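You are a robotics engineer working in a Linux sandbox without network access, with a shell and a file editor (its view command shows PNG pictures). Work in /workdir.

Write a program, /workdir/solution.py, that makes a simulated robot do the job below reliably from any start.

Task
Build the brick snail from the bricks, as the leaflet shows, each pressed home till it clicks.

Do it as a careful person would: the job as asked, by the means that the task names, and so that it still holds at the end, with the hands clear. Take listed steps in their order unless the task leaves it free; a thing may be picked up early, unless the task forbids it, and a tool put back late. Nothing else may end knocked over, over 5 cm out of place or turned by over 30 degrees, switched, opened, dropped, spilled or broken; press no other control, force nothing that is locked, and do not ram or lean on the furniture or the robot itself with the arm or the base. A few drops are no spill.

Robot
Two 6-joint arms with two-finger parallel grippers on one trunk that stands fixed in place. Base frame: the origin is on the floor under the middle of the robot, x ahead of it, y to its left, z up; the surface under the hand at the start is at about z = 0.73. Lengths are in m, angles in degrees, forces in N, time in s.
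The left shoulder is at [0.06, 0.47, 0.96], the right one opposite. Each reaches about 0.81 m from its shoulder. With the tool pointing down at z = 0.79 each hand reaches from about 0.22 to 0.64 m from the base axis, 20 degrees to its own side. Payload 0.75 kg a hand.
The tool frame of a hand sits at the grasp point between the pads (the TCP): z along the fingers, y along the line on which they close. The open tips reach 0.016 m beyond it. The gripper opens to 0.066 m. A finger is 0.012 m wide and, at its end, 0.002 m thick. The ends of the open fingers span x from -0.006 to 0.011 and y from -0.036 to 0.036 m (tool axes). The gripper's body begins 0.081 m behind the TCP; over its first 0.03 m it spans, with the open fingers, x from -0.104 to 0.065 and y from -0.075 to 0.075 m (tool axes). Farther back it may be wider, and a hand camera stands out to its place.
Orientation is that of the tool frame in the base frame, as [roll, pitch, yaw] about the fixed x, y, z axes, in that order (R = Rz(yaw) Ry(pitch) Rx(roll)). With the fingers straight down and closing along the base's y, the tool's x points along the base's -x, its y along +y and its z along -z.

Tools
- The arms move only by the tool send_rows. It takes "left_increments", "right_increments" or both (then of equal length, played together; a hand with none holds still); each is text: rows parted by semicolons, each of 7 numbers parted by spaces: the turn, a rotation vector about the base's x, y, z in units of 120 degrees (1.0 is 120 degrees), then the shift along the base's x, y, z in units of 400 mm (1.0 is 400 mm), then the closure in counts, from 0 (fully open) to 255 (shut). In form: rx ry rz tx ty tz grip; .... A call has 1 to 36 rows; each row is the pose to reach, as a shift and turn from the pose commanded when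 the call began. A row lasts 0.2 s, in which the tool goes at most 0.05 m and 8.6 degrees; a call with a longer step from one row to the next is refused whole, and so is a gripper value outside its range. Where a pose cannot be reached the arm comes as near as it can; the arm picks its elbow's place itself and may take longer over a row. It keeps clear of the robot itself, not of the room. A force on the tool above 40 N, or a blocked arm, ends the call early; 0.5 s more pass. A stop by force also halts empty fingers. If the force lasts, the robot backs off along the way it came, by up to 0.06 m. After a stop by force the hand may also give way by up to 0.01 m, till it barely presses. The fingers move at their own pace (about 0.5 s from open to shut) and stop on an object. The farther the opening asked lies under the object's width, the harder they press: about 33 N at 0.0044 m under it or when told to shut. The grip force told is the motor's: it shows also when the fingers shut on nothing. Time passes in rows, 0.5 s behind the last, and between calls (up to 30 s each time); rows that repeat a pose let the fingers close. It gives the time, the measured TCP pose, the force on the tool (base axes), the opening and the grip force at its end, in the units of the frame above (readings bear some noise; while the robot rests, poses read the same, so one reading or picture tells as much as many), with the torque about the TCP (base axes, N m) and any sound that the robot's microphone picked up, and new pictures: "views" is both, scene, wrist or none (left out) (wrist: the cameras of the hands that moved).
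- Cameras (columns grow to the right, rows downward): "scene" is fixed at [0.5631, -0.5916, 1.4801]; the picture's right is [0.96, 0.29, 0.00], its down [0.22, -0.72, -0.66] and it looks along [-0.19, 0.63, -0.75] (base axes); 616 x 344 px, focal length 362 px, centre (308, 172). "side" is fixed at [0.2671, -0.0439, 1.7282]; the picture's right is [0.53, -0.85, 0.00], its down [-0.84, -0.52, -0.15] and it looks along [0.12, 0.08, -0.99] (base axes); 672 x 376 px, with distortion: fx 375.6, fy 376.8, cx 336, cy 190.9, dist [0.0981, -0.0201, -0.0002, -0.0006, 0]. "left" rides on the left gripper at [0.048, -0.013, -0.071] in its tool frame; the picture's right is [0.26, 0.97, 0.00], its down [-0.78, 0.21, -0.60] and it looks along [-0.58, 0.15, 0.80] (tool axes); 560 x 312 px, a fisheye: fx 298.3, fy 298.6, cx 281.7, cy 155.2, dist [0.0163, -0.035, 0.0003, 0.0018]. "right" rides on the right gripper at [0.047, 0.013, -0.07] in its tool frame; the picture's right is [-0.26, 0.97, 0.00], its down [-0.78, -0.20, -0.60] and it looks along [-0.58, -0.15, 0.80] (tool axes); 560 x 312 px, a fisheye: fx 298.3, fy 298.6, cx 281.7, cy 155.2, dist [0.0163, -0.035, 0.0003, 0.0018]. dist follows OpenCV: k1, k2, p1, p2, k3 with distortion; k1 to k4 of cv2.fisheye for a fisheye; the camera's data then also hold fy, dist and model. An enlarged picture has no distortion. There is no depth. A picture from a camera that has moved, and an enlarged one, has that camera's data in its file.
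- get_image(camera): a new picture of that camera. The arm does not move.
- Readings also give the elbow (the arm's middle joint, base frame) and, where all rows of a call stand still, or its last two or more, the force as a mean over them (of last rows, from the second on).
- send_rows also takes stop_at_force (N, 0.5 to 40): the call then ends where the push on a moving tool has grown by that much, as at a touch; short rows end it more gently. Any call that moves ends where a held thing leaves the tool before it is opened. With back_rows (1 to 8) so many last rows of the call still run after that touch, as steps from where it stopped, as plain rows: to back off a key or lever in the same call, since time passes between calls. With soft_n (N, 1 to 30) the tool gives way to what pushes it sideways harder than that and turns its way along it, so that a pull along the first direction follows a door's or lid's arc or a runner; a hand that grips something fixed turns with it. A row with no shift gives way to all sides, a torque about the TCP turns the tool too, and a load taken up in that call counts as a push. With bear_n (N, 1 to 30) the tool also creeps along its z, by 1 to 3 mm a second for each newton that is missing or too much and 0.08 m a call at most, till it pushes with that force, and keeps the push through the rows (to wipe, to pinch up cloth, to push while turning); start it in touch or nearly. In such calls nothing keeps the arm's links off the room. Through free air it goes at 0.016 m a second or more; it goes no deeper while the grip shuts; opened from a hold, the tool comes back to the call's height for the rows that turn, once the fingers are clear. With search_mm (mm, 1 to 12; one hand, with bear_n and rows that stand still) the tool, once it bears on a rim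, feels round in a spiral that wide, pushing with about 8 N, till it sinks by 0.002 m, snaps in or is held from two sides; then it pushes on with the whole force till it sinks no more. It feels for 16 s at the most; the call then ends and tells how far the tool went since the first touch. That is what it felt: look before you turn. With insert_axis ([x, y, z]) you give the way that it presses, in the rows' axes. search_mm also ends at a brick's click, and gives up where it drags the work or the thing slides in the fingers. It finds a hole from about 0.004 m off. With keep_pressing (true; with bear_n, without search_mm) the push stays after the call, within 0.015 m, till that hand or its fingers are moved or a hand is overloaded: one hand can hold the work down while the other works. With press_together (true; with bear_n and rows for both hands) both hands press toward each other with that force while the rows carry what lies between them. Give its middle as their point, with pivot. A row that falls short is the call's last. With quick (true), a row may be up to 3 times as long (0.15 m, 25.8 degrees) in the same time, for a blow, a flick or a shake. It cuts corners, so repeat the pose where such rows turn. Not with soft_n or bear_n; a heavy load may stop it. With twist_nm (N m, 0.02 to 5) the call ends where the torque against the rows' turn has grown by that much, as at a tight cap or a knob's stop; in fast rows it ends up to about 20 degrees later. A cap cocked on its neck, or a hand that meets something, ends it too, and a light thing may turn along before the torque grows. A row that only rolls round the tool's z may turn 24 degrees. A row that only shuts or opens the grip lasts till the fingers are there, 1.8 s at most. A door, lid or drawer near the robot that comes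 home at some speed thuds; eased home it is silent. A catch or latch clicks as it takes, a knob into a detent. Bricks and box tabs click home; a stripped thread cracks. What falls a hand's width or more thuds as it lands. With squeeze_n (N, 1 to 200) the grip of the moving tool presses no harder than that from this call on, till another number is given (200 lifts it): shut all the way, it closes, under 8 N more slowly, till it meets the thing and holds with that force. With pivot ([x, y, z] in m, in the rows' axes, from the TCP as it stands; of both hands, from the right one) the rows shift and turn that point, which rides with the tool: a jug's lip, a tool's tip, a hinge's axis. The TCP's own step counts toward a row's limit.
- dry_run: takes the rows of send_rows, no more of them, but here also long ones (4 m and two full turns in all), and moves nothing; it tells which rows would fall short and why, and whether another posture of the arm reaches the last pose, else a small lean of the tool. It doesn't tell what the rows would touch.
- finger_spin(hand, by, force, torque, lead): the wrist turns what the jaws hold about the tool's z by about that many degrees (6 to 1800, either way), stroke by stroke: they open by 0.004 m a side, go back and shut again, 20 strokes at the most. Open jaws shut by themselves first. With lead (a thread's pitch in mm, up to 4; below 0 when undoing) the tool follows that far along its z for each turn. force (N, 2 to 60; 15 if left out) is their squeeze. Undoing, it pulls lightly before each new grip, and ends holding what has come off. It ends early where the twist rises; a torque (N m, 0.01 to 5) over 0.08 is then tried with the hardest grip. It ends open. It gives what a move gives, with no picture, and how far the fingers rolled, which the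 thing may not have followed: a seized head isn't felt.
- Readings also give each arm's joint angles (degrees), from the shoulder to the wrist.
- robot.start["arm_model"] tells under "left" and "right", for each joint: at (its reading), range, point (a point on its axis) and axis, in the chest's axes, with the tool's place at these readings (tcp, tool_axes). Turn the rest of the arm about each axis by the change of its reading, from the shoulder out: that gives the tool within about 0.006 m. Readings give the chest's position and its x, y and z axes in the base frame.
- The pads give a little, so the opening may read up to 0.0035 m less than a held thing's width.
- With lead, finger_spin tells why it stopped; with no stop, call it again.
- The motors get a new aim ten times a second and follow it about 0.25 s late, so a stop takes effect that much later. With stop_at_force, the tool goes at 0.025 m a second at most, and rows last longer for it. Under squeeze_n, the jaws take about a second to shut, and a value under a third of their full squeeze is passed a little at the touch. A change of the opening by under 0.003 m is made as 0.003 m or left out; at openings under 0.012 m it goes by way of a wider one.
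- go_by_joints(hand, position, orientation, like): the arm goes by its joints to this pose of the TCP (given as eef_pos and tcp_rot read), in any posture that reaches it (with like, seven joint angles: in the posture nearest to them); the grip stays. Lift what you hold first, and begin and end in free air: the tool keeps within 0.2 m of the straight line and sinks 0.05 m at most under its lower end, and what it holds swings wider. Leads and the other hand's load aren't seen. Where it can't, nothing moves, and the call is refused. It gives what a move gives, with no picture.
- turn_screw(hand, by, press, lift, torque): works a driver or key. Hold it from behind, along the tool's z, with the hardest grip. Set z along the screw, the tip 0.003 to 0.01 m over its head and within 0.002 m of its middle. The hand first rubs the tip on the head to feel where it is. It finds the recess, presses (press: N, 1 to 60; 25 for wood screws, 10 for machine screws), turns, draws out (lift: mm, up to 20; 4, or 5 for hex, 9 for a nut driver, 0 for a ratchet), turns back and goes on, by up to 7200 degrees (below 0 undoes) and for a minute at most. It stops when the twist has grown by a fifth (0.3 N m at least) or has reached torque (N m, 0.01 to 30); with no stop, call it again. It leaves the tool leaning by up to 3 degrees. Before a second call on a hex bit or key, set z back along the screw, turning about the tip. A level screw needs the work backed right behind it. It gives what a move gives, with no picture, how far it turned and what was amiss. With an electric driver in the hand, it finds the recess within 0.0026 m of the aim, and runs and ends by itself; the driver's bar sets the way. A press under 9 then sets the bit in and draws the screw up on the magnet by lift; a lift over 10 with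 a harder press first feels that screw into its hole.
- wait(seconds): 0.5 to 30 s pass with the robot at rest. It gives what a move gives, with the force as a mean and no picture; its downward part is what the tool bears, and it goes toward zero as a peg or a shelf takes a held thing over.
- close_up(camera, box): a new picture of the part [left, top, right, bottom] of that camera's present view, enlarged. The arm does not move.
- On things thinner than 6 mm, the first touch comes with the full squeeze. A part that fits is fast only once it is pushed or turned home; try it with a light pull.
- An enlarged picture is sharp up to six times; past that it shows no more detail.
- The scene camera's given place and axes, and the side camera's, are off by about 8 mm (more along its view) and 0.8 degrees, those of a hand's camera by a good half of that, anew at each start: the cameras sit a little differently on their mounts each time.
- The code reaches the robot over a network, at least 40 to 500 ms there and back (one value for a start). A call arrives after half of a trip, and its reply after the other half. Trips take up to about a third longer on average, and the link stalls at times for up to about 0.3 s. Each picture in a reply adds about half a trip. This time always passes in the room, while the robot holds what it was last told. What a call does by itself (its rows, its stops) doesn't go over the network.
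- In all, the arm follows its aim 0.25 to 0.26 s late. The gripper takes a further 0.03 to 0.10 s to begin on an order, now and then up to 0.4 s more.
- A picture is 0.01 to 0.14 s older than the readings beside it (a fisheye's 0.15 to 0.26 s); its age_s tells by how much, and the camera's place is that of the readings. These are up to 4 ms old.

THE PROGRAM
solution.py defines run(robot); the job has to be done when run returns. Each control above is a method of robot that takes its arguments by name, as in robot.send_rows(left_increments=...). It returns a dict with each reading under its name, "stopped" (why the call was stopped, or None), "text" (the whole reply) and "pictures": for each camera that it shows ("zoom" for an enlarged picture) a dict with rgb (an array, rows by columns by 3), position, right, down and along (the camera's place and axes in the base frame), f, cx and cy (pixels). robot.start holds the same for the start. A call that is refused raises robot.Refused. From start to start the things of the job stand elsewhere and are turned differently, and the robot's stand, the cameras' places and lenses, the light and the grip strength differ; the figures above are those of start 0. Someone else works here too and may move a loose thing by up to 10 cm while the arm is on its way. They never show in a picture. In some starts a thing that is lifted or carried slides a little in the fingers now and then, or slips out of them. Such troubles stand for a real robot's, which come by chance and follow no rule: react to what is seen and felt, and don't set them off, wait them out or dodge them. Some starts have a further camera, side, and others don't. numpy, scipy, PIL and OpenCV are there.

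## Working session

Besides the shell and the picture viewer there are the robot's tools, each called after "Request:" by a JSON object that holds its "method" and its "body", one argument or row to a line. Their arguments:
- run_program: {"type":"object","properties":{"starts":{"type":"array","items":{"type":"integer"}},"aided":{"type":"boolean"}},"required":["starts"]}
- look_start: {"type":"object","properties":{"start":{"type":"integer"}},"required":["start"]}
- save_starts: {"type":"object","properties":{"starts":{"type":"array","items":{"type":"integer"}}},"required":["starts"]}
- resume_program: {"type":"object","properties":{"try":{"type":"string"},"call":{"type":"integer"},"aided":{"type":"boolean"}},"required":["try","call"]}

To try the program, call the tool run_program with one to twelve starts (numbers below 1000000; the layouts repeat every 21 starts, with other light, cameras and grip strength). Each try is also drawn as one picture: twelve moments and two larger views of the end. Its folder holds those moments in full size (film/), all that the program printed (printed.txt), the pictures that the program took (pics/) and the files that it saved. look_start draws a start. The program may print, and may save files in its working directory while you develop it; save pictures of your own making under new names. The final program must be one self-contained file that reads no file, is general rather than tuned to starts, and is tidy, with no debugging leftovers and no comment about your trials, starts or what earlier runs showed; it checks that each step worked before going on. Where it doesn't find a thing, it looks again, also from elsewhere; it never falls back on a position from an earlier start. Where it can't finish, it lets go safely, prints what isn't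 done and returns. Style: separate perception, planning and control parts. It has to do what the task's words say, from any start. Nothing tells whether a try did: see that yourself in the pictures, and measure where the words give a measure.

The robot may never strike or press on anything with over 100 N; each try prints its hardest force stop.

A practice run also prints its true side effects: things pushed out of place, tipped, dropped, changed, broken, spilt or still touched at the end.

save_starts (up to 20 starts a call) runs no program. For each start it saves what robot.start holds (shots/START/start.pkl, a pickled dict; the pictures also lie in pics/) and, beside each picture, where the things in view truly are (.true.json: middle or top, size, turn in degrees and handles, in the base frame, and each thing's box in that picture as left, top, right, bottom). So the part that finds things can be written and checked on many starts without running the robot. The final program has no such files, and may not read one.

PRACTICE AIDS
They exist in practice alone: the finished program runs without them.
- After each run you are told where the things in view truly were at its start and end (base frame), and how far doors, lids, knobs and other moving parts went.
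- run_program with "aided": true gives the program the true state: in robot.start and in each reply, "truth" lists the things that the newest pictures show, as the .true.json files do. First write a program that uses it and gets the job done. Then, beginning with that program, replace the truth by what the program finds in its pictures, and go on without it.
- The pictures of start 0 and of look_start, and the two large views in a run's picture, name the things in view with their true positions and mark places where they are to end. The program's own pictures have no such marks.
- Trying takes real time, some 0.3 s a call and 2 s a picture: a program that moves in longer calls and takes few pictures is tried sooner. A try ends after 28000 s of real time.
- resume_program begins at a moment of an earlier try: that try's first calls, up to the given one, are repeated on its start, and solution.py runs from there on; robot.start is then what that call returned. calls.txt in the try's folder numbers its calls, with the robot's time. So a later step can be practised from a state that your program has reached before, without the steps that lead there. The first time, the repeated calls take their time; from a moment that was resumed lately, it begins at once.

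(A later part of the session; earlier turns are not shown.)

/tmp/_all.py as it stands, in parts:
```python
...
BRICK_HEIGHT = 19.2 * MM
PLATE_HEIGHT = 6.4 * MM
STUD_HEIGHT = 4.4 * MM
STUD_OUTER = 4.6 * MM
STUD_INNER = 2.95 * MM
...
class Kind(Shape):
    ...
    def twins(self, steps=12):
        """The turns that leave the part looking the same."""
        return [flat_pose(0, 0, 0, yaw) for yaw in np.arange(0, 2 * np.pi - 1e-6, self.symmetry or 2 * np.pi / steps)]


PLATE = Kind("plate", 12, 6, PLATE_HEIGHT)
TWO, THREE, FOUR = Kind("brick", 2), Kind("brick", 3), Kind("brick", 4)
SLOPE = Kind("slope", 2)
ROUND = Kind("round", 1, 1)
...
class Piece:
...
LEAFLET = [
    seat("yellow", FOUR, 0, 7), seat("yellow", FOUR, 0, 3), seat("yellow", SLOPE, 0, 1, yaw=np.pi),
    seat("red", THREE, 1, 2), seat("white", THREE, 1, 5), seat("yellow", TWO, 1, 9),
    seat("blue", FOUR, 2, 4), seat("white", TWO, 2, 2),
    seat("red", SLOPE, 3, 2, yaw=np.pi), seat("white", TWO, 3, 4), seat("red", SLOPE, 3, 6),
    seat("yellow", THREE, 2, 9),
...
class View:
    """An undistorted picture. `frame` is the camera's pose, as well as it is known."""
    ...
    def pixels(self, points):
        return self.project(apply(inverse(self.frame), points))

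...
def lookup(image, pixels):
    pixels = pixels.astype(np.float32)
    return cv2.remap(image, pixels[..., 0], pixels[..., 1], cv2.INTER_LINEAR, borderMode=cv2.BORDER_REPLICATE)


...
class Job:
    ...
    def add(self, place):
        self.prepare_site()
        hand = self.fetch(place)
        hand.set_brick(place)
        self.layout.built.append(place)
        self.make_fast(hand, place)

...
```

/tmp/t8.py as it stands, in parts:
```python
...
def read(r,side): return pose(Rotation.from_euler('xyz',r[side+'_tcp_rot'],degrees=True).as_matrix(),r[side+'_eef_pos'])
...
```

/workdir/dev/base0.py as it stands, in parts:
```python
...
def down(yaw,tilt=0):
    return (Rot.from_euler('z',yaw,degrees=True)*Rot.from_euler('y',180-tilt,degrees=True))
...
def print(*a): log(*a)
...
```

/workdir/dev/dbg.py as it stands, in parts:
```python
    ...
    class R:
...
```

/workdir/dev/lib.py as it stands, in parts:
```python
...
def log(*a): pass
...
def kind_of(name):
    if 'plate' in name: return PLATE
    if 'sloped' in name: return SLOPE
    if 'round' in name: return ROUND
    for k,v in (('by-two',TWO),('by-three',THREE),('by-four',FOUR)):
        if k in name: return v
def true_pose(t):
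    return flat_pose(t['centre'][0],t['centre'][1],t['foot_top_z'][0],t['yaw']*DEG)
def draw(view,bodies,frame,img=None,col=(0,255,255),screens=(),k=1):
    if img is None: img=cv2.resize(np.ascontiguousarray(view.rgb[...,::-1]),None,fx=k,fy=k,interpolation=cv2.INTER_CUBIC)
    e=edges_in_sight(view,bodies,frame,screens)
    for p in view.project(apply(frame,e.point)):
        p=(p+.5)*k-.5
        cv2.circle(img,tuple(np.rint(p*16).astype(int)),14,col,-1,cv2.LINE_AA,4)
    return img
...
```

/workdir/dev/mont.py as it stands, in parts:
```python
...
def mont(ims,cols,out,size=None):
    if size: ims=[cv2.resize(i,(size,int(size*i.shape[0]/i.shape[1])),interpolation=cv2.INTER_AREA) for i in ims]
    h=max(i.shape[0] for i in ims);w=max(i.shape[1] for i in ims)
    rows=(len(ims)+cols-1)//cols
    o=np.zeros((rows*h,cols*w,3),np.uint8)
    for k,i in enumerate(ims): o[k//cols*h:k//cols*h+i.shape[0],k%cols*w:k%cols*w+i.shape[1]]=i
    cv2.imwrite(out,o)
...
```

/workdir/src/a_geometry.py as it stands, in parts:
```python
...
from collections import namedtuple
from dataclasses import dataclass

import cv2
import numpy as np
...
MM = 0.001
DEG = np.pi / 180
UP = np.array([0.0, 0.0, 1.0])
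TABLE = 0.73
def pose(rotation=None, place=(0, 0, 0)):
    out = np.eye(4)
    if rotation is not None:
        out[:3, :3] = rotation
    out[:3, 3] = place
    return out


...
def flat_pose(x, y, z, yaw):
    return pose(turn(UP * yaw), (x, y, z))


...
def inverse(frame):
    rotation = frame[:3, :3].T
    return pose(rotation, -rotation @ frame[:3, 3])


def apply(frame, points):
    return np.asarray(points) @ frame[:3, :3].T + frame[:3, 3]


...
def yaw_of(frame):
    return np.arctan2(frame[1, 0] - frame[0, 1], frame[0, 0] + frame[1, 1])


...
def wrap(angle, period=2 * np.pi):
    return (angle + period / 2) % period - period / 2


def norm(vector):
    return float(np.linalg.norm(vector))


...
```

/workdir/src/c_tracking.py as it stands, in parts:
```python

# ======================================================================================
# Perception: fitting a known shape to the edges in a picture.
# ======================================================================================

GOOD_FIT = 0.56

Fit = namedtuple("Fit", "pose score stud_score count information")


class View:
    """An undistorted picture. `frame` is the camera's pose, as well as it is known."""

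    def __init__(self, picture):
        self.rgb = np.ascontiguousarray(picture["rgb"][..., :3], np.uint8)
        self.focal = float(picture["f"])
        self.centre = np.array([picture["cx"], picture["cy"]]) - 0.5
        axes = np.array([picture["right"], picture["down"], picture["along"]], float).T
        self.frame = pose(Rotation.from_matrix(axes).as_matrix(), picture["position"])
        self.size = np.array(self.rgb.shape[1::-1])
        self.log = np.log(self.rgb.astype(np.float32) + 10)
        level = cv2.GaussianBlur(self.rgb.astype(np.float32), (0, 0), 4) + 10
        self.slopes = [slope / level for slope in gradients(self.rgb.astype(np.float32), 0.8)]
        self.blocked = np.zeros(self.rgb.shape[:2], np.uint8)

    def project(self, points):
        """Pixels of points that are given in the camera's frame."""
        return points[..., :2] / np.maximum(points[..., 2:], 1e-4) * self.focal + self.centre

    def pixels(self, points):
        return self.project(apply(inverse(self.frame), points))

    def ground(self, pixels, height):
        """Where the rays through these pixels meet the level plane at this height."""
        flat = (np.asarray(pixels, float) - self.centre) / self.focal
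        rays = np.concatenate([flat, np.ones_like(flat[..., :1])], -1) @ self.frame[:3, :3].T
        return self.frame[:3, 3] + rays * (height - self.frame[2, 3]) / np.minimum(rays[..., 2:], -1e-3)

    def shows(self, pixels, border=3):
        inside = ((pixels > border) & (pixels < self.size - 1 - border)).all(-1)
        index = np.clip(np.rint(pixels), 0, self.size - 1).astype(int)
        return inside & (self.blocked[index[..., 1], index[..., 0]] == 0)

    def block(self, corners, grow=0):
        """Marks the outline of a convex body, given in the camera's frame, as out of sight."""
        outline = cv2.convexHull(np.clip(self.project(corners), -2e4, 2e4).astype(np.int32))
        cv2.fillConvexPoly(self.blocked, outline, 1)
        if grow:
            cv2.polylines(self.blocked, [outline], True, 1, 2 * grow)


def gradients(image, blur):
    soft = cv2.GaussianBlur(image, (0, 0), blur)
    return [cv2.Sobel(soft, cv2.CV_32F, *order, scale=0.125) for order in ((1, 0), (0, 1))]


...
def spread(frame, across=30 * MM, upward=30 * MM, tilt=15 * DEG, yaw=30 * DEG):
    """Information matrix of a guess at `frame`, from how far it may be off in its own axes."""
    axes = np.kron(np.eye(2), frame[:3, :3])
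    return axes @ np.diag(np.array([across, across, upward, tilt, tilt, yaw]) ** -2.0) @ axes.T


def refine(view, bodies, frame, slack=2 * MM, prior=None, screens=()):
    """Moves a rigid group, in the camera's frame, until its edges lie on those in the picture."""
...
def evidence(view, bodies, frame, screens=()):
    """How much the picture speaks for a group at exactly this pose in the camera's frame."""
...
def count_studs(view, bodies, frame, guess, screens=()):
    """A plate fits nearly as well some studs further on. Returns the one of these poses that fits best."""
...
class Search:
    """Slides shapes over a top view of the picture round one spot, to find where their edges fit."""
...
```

```bash
cd /workdir; cat dev/e_coll.py; python3 - <<'E'
exec(open('dev/lib.py').read())
ims=[]
for s in (0,1,2,7,9,13,16,17):
    d=pickle.load(open(f'runs/014_start{s}/log.pkl','rb'))
    print(s,[(c,p['rgb'].shape,round(p['f'])) for c,p in d['fixed']][::3],len(d['fixed']),d['side'].keys() if isinstance(d['side'],dict) else type(d['side']),len(d['wrist']))
    for cam in('side','scene'):
        v=View(d[cam])
        g=np.stack(np.meshgrid(np.arange(.85,.1,-.0035),np.arange(.56,-.56,-.0035),indexing='ij'),-1);g=np.concatenate([g,np.full_like(g[...,:1],.73)],-1)
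        ims.append(lookup(v.rgb,v.pixels(g))[...,::-1].copy())
mont(ims,4,'/tmp/a.png')
E
```

```text
def tiles(view, grain=0.8*MM, overlap=90*MM):
    ground=np.array([(x,y,TABLE) for x in np.linspace(.19,.77,30) for y in np.linspace(-.48,.48,45)])
    pixels=view.pixels(ground);keep=view.shows(pixels,0);pixels,ground=pixels[keep],ground[keep]
    depth=np.linalg.norm(ground-view.frame[:3,3],axis=1)
    boxes=[]
    while len(pixels):
        k=pixels[:,1].argmin();scale=view.focal/depth[k]
        size=np.minimum(view.size*grain*scale,view.size);margin=overlap/2*scale
        band=pixels[:,1]<pixels[k,1]+size[1]-2*margin
        low=np.clip(np.array([pixels[band,0].min(),pixels[k,1]])-margin,0,view.size-size);high=low+size
        done=((pixels>=np.where(low>0,low+margin-1,-1))&(pixels<=np.where(high<view.size,high-margin,1e9))).all(1)
        boxes.append([*low.round().tolist(),*high.round().tolist()]);pixels,depth=pixels[~done],depth[~done]
    return boxes
def park_pose(arm):
    sg=np.sign(arm.chain.shoulder[1]);b=70*DEG*sg
    return flat_pose(arm.chain.shoulder[0]+.22*np.cos(b),arm.chain.shoulder[1]+.22*np.sin(b),.98,b)@DOWN
def slim(p): return {k:v for k,v in p.items()}
def run(robot):
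    arms=[Arm(robot,s) for s in('left','right')];D=dict(truth=robot.start['truth'],fixed=[],wrist=[])
    for a in arms:
        v=a.look();D['wrist'].append(('start',a.side,v.rgb,v.focal,v.centre,a.tool,a.mount,a.opening,a.joints))
    for a in arms:
        sg=np.sign(a.chain.shoulder[1]);a.go(flat_pose(.32,.42*sg,.98,0)@DOWN,park_pose(a));state(a,'park')
    for cam in('side','scene'):
        if cam not in robot.start['pictures']: continue
        p=robot.get_image(camera=cam)['pictures'][cam];D[cam]=p
        bs=tiles(View(p));log(cam,bs)
        for b in bs: D['fixed'].append((cam,robot.close_up(camera=cam,box=b)['pictures']['zoom']))
    for a in arms:
        sg=np.sign(a.chain.shoulder[1]);a.go(flat_pose(.32,.42*sg,.98,0)@DOWN)
        for x,t in((.27,0),(.42,10),(.5,30)):
            a.go(flat_pose(x,.22*sg,.93,0)@pose(turn((0,-t*DEG,0)))@DOWN);state(a)
            v=a.look();D['wrist'].append(('sweep',a.side,v.rgb,v.focal,v.centre,a.tool,a.mount,a.opening,a.joints))
        a.go(flat_pose(.32,.42*sg,.98,0)@DOWN)
    D['end']=truth(robot);D['model']=robot.start['arm_model']
    pickle.dump(D,open('log.pkl','wb'))
0 [('side', (378, 672, 3), 1561), ('side', (378, 672, 3), 1428), ('side', (378, 672, 3), 1290), ('side', (378, 672, 3), 1365), ('scene', (344, 616, 3), 1683), ('scene', (344, 616, 3), 1384), ('scene', (344, 616, 3), 1209)] 21 dict_keys(['position', 'right', 'down', 'along', 'f', 'cx', 'cy', 'fy', 'dist', 'model', 'age_s', 'rgb']) 8
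1 [('side', (378, 672, 3), 1555), ('side', (378, 672, 3), 1447), ('side', (378, 672, 3), 1336), ('side', (378, 672, 3), 1307), ('scene', (344, 616, 3), 1891), ('scene', (344, 616, 3), 1254), ('scene', (344, 616, 3), 1115)] 20 dict_keys(['position', 'right', 'down', 'along', 'f', 'cx', 'cy', 'fy', 'dist', 'model', 'age_s', 'rgb']) 8
2 [('side', (378, 672, 3), 1666), ('side', (378, 672, 3), 1528), ('side', (378, 672, 3), 1556), ('side', (378, 672, 3), 1404), ('side', (378, 672, 3), 1412), ('scene', (344, 616, 3), 1663), ('scene', (344, 616, 3), 1371), ('scene', (344, 616, 3), 1155), ('scene', (344, 616, 3), 1018)] 25 dict_keys(['position', 'right', 'down', 'along', 'f', 'cx', 'cy', 'fy', 'dist', 'model', 'age_s', 'rgb']) 8
7 [('side', (378, 672, 3), 1751), ('side', (378, 672, 3), 1592), ('side', (378, 672, 3), 1549), ('side', (378, 672, 3), 1410), ('scene', (344, 616, 3), 1775), ('scene', (344, 616, 3), 1354), ('scene', (344, 616, 3), 1128)] 19 dict_keys(['position', 'right', 'down', 'along', 'f', 'cx', 'cy', 'fy', 'dist', 'model', 'age_s', 'rgb']) 8
9 [('side', (378, 672, 3), 1678), ('side', (378, 672, 3), 1450), ('side', (378, 672, 3), 1412), ('side', (378, 672, 3), 1303), ('scene', (344, 616, 3), 1704), ('scene', (344, 616, 3), 1561), ('scene', (344, 616, 3), 1328), ('scene', (344, 616, 3), 1202), ('scene', (344, 616, 3), 1165)] 27 dict_keys(['position', 'right', 'down', 'along', 'f', 'cx', 'cy', 'fy', 'dist', 'model', 'age_s', 'rgb']) 8
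13 [('side', (378, 672, 3), 1682), ('side', (378, 672, 3), 1472), ('side', (378, 672, 3), 1369), ('side', (378, 672, 3), 1327), ('scene', (344, 616, 3), 1540), ('scene', (344, 616, 3), 1266), ('scene', (344, 616, 3), 1247), ('scene', (344, 616, 3), 1228)] 24 dict_keys(['position', 'right', 'down', 'along', 'f', 'cx', 'cy', 'fy', 'dist', 'model', 'age_s', 'rgb']) 8
16 [('side', (378, 672, 3), 1755), ('side', (378, 672, 3), 1530), ('side', (378, 672, 3), 1526), ('side', (378, 672, 3), 1525), ('side', (378, 672, 3), 1391), ('scene', (344, 616, 3), 1670), ('scene', (344, 616, 3), 1599), ('scene', (344, 616, 3), 1262), ('scene', (344, 616, 3), 1015)] 25 dict_keys(['position', 'right', 'down', 'along', 'f', 'cx', 'cy', 'fy', 'dist', 'model', 'age_s', 'rgb']) 8
17 [('side', (378, 672, 3), 2110), ('side', (378, 672, 3), 2037), ('side', (378, 672, 3), 1962), ('side', (378, 672, 3), 1832), ('scene', (344, 616, 3), 1868), ('scene', (344, 616, 3), 1563), ('scene', (344, 616, 3), 1470), ('scene', (344, 616, 3), 1288)] 23 dict_keys(['position', 'right', 'down', 'along', 'f', 'cx', 'cy', 'fy', 'dist', 'model', 'age_s', 'rgb']) 8
```

View /tmp/a.png

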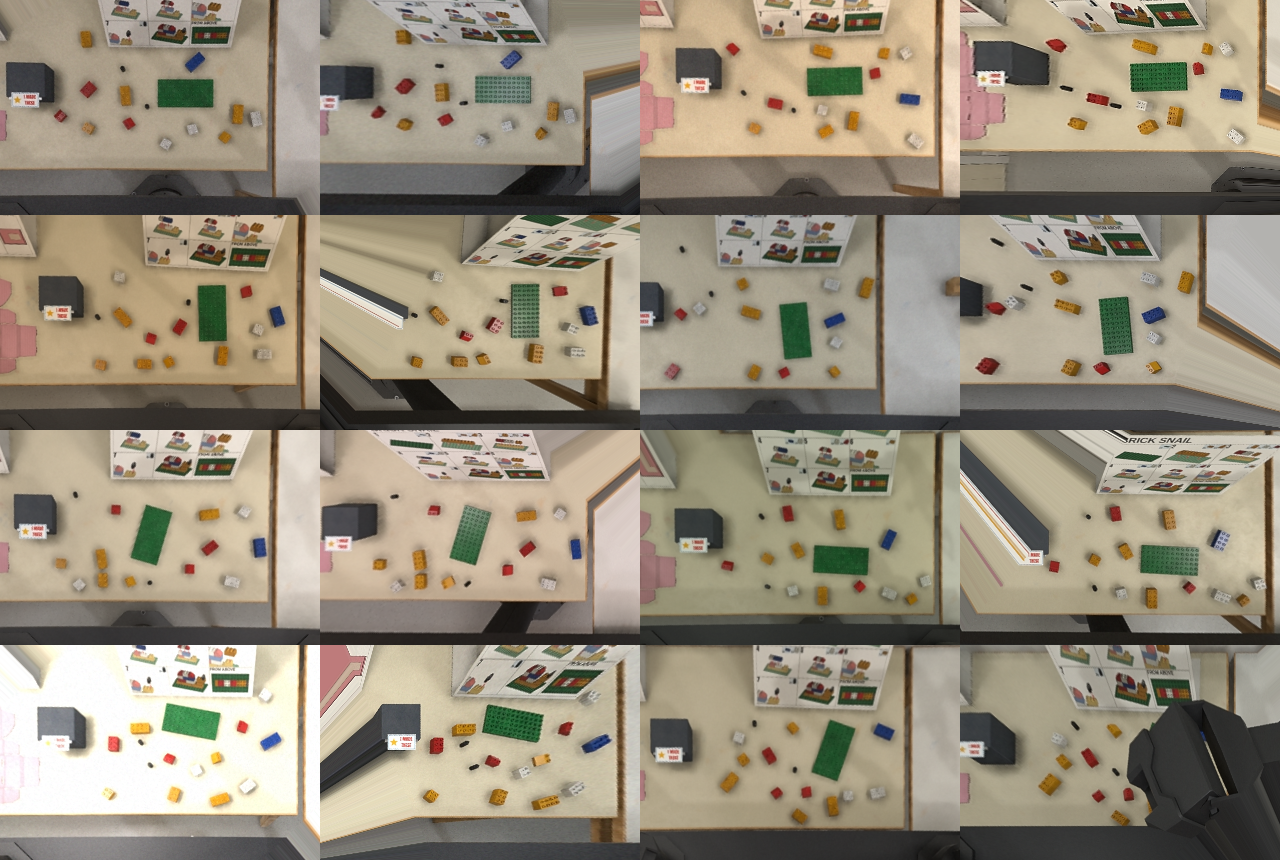

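```bash
cd /workdir; python3 - <<'E'
exec(open('dev/lib.py').read())
ims=[]
for s,ks in ((16,(8,10)),(7,(5,12))):
    d=pickle.load(open(f'runs/014_start{s}/log.pkl','rb'))
    for k in ks: ims.append(d['fixed'][k][1]['rgb'][...,::-1].copy())
mont(ims,2,'/tmp/a.png')
E
```

```text
(no output)
```

View /tmp/a.png

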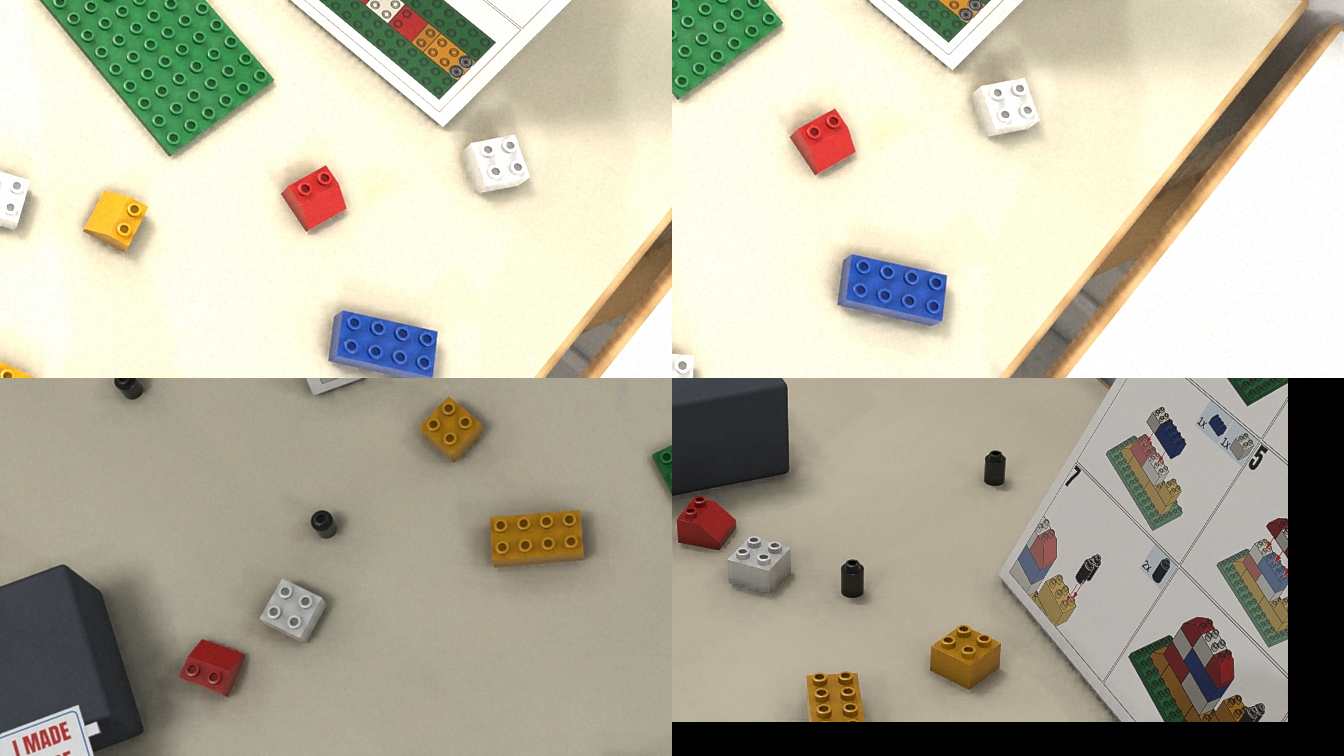

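```bash
cd /workdir; python3 - <<'E'
def sub(f,a,b):
    s=open(f).read();assert s.count(a)==1,(f,a,s.count(a));open(f,'w').write(s.replace(a,b))
f='src/c_tracking.py'
sub(f,'''        self.log = np.log(self.rgb.astype(np.float32) + 10)
        level = cv2.GaussianBlur(self.rgb.astype(np.float32), (0, 0), 4) + 10
        self.slopes = [slope / level for slope in gradients(self.rgb.astype(np.float32), 0.8)]
        self.blocked = np.zeros(self.rgb.shape[:2], np.uint8)
''','''        self.blocked = np.zeros(self.rgb.shape[:2], np.uint8)

    @cached_property
    def log(self):
        return np.log(self.rgb.astype(np.float32) + 10)

    @cached_property
    def slopes(self):
        """The picture's gradients, as shares of the brightness round about."""
        level = cv2.GaussianBlur(self.rgb.astype(np.float32), (0, 0), 4) + 10
        return [slope / level for slope in gradients(self.rgb.astype(np.float32), 0.8)]

    def rays(self):
        """The matrix that turns a pixel (u, v, 1) into its direction in the base frame."""
        return self.frame[:3, :3] @ np.c_[np.eye(3, 2), np.r_[-self.centre, self.focal]]
''')
sub('src/a_geometry.py','from dataclasses import dataclass\n','from dataclasses import dataclass\nfrom functools import cached_property\n')
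open('src/e_finding.py','w').write('''

# ======================================================================================
# Perception: finding the plate, the bricks and the free table in a view from above.
# ======================================================================================

AREA_NEAR, AREA_FAR, AREA_SIDE = 0.14, 0.80, 0.53
GRAIN = 0.8 * MM
STUD_LEVEL = TABLE + BRICK_HEIGHT + STUD_HEIGHT

Sighting = namedtuple("Sighting", "piece score weight")


def zoom_boxes(view):
    """Parts of a fixed camera's picture that cover the work area finely enough when enlarged."""
    grid = np.array(list(itertools.product(np.linspace(AREA_NEAR + 0.02, AREA_FAR - 0.02, 40),
                                           np.linspace(0.03 - AREA_SIDE, AREA_SIDE - 0.03, 60), [TABLE])))
    grid = grid[view.shows(view.pixels(grid), 0)]
    pixels, scales = view.pixels(grid), view.focal / np.linalg.norm(grid - view.frame[:3, 3], axis=1)
    boxes = []
    while len(pixels):
        first = pixels[:, 1].argmin()
        size, margin = np.minimum(view.size * GRAIN * scales[first], view.size), 15 * MM * scales[first]
        band = pixels[:, 1] < pixels[first, 1] + size[1] - 2 * margin
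        low = np.clip(np.array([pixels[band, 0].min(), pixels[first, 1]]) - margin, 0, view.size - size)
        high = low + size
        done = ((pixels >= np.where(low > 0, low + margin - 1, -1))
                & (pixels <= np.where(high < view.size - 0.5, high - margin, np.inf))).all(1)
        boxes.append([round(value) for value in (*low, *high)])
        pixels, scales = pixels[~done], scales[~done]
    return boxes


def from_above(views):
    """Joins views from one place into the picture that a camera there would take looking straight down."""
    eye = views[0].frame[:3, 3]
    size = round(2 * AREA_SIDE / GRAIN), round((AREA_FAR - AREA_NEAR) / GRAIN)
    top = View(dict(rgb=np.zeros((*size[::-1], 3)), position=eye, right=(0, -1, 0), down=(-1, 0, 0), along=-UP,
                    f=(eye[2] - TABLE) / GRAIN, cx=(AREA_SIDE - eye[1]) / GRAIN, cy=(AREA_FAR - eye[0]) / GRAIN))
    total = np.zeros((*size[::-1], 4), np.float32)
    for view in views:
        inside = np.pad(view.blocked[1:-1, 1:-1] == 0, 1).astype(np.uint8)
        weight = np.minimum(cv2.distanceTransform(inside, cv2.DIST_L2, 3), 25)[..., None]
        layers = np.concatenate([view.rgb * weight, weight], -1)
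        total += cv2.warpPerspective(layers, np.linalg.inv(top.rays()) @ view.rays(), size)
    top.rgb = (total[..., :3] / np.maximum(total[..., 3:], 1e-3)).clip(0, 255).astype(np.uint8)
    top.blocked = cv2.dilate((total[..., 3] < 1).astype(np.uint8), np.ones((5, 5)))
    return top


def stud_spots(top):
    """Places in a view from above that look like a stud, the clearest first."""
    scale = top.focal / (top.frame[2, 3] - STUD_LEVEL)
    gx, gy = (slope.mean(2) for slope in top.slopes)
    response = np.zeros_like(gx)
    for angle in np.arange(16) * np.pi / 8:
        cos, sin = np.float32([np.cos(angle), np.sin(angle)])
        across, sideways = gx * cos + gy * sin, np.abs(gy * cos - gx * sin)
        for radius, sign in ((STUD_INNER, 1), (STUD_OUTER, -1)):
            clean = np.maximum(sign * across - 0.7 * sideways - 0.004, 0)
            back = np.float32([[1, 0, -radius * scale * cos], [0, 1, -radius * scale * sin]])
            response += cv2.warpAffine(clean / (clean + 0.03), back, tuple(top.size)) / 32
    rows, columns = np.nonzero((response == cv2.dilate(response, np.ones((15, 15)))) & (response > 0.2) & (top.blocked == 0))
    order = np.argsort(-response[rows, columns])
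    stud_spots.strength = response[rows, columns][order] #D
    return top.ground(np.c_[columns, rows][order], STUD_LEVEL)


def fit_level(view, bodies, guess, slack):
    """Refines the pose of a group that lies level on the table; the guess is in the base frame."""
    seen = inverse(view.frame) @ guess
    prior = seen, spread(seen, 10 * MM, 6 * MM, 0.7 * DEG, 8 * DEG)
    return refine(view, bodies, refine(view, bodies, seen, slack, prior).pose, 1 * MM, prior)


def on_the_table(view, frame):
    """The pose on the table that looks most like this pose in the camera's frame."""
    found = view.frame @ frame
    return flat_pose(*view.ground(view.project(frame[:3, 3]), TABLE), yaw_of(found))


def best_turn(search, kind, step):
    yaws = np.arange(0, kind.symmetry, step) if kind.symmetry else [0]
    return max((search.best(kind.alone, flat_pose(*search.spot[:2], TABLE, yaw)) for yaw in yaws), key=lambda found: found[0])


def find_plate(top, spots, model):
    """Looks for the plate, with what is built on it, where studs are crowded. Returns its pose or None."""
    best = 0.0, None
    for _ in range(3):
        close = np.linalg.norm(spots[:, None] - spots, axis=2) < 70 * MM
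        if len(spots) == 0 or close.sum(1).max() < 12:
            break
        crowd = close[close.sum(1).argmax()]
        middle = np.r_[spots[crowd, :2].mean(0), TABLE + PLATE_HEIGHT + 2 * MM]
        _, guess = best_turn(Search(top, middle, 70 * MM, 0.13, 1.2 * MM), PLATE, 1.5 * DEG)
        seen = fit_level(top, PLATE.alone, guess, 3 * MM).pose
        for twin in PLATE.twins():
            fit = fit_level(top, model, top.frame @ count_studs(top, model, seen @ twin, guess), 1 * MM)
            weight = evidence(top, model, fit.pose)
            log('    plate? %.2f %.0f' % (fit.score, weight), (top.frame @ fit.pose)[:3, 3]) #D
            if fit.score > 0.5 and weight > best[0]:
                best = weight, on_the_table(top, fit.pose)
        if best[1] is not None:
            break
        spots = spots[~crowd]
    return best[1]


def colour_of(view, kind, frame):
    """The colour, of those that this kind comes in, that a brick at this pose in the camera's frame shows."""
    inner = (kind.corners - kind.corners.mean(0)) * 0.85 + kind.corners.mean(0)
    mask = np.zeros_like(view.blocked)
    cv2.fillConvexPoly(mask, cv2.convexHull(view.project(apply(frame, inner)).astype(np.int32)), 1)
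    shades = view.log[(mask > 0) & (view.blocked == 0)]
    if len(shades) == 0:
        return None
    tints = shades - shades.mean(1, keepdims=True)
    vivid = np.linalg.norm(tints, axis=1)
    tint = np.median(tints[vivid >= np.median(vivid)], axis=0)
    colour_of.last = tint, np.median(shades) #D
    options = {place.colour for place in LEAFLET if place.kind is kind}
    return min(options, key=lambda colour: norm(tint - TINTS[colour]))


TINTS = dict(white=(0, 0, 0), black=(0, 0, 0), yellow=(0.6, 0.3, -0.9), red=(0.9, -0.45, -0.45), blue=(-0.5, -0.1, 0.6))


def find_bricks(top, spots):
    """Tries every kind of brick round each spot. What is found is blocked out of the view."""
    found = []
    for spot in spots[:90]:
        for _ in range(2):
            if not top.shows(top.pixels(spot)):
                break
            search = Search(top, spot - 2 * MM * UP, 27 * MM, 62 * MM, GRAIN)
            fits = []
            for kind in (ROUND, TWO, SLOPE, THREE, FOUR):
                fit = fit_level(top, kind.alone, best_turn(search, kind, 3 * MM / kind.half[0] * 0.8)[1], 2.5 * MM)
                fits.append(((fit.score - 0.35) * fit.count, fit, kind))
            weight, fit, kind = max(fits, key=lambda option: option[0])
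            find_bricks.all.append((spot, weight, fit, kind)) #D
            if fit.score < 0.5 or fit.stud_score < 0.4:
                break
            found.append(Sighting(Piece(colour_of(top, kind, fit.pose), kind, on_the_table(top, fit.pose)), fit.score, weight))
            find_bricks.tints.append(colour_of.last) #D
            top.block(apply(fit.pose, np.r_[kind.corners, kind.studs]), grow=2)
    return found
find_bricks.all = []; find_bricks.tints = [] #D
''')
E
cat > dev/t_det.py <<'E'
exec(open('/workdir/dev/lib.py').read())
ims=[];R=[]
for s in map(int,sys.argv[1].split(',')):
    d=pickle.load(open(f'/workdir/runs/014_start{s}/log.pkl','rb'))
    T=[t for t in d['truth'] if kind_of(t['name'])]
    for cam in sys.argv[2].split(','):
        t0=time.time();top=from_above([View(p) for c,p in d['fixed'] if c==cam]);spots=stud_spots(top);t1=time.time()
        img=np.ascontiguousarray(top.rgb[...,::-1]).copy()
        for p,w in zip(top.pixels(spots),stud_spots.strength): cv2.circle(img,tuple(np.rint(p).astype(int)),2,(255,0,255) if w>.3 else (255,255,0),-1)
        P=find_plate(top,spots,PLATE.alone);t2=time.time()
        if P is not None: top.block(apply(inverse(top.frame)@P,np.r_[PLATE.corners,PLATE.studs]),grow=2)
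        left=top.shows(top.pixels(spots)).sum()
        find_bricks.all.clear();find_bricks.tints.clear();F=find_bricks(top,spots);t3=time.time()
        tp=true_pose([t for t in T if 'plate' in t['name']][0]);off=(P[:2,3]-tp[:2,3]) if P is not None else np.zeros(2)
        miss=[];used=set();sc=[];errs=[]
        for t in T:
            k=kind_of(t['name'])
            if k is PLATE: continue
            tp=true_pose(t);m=[i for i,f in enumerate(F) if norm(f.piece.pose[:2,3]-off-tp[:2,3])<.02]
            if not m: miss.append(t['name']);continue
            f=F[m[0]];used.add(m[0]);sc.append(f.score);errs.append(norm(f.piece.pose[:2,3]-tp[:2,3]))
            R.append((s,cam,t['name'],*find_bricks.tints[m[0]]))
            if f.piece.kind is not k or f.piece.colour!=t['name'].split()[0] or (k.symmetry and abs(wrap(yaw_of(f.piece.pose)-yaw_of(tp),k.symmetry))>4*DEG): miss.append('WRONG %s as %s'%(t['name'],f.piece))
        print(s,cam,'spots',len(spots),left,'tested',len(find_bricks.all),'plate',off/MM,'maxerr %.0f'%(max(errs)/MM),'min score %.2f'%min(sc),'miss',miss,'extra',[(str(f.piece),round(f.score,2),round(f.weight)) for i,f in enumerate(F) if i not in used],'t %.1f %.1f %.1f'%(t1-t0,t2-t1,t3-t2),flush=True)
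        top.blocked[:]=0
        for f in F: draw(top,f.piece.kind.alone,inverse(top.frame)@f.piece.pose,img)
        ims.append(img)
cv2.imwrite('/tmp/a.png',ims[0]);pickle.dump(R,open('/tmp/tints_%s.pkl'%sys.argv[2],'wb'))
E
python3 dev/t_det.py 16 side,scene
```

```text
16 side spots 335 247 tested 6 plate [-3.963 -4.841] maxerr 7 min score 0.63 miss ['red two-by-three brick', 'white two-by-three brick', 'yellow two-by-two brick', 'white two-by-two brick', 'white two-by-two brick', 'red two-by-two sloped brick', 'black round brick', 'black round brick'] extra [] t 0.5 0.4 1.2
16 scene spots 440 346 tested 9 plate [-9.947 -6.124] maxerr 16 min score 0.59 miss ['yellow two-by-two sloped brick', 'red two-by-two sloped brick', 'red two-by-two sloped brick', 'black round brick', 'black round brick'] extra [] t 0.4 0.8 1.9
```

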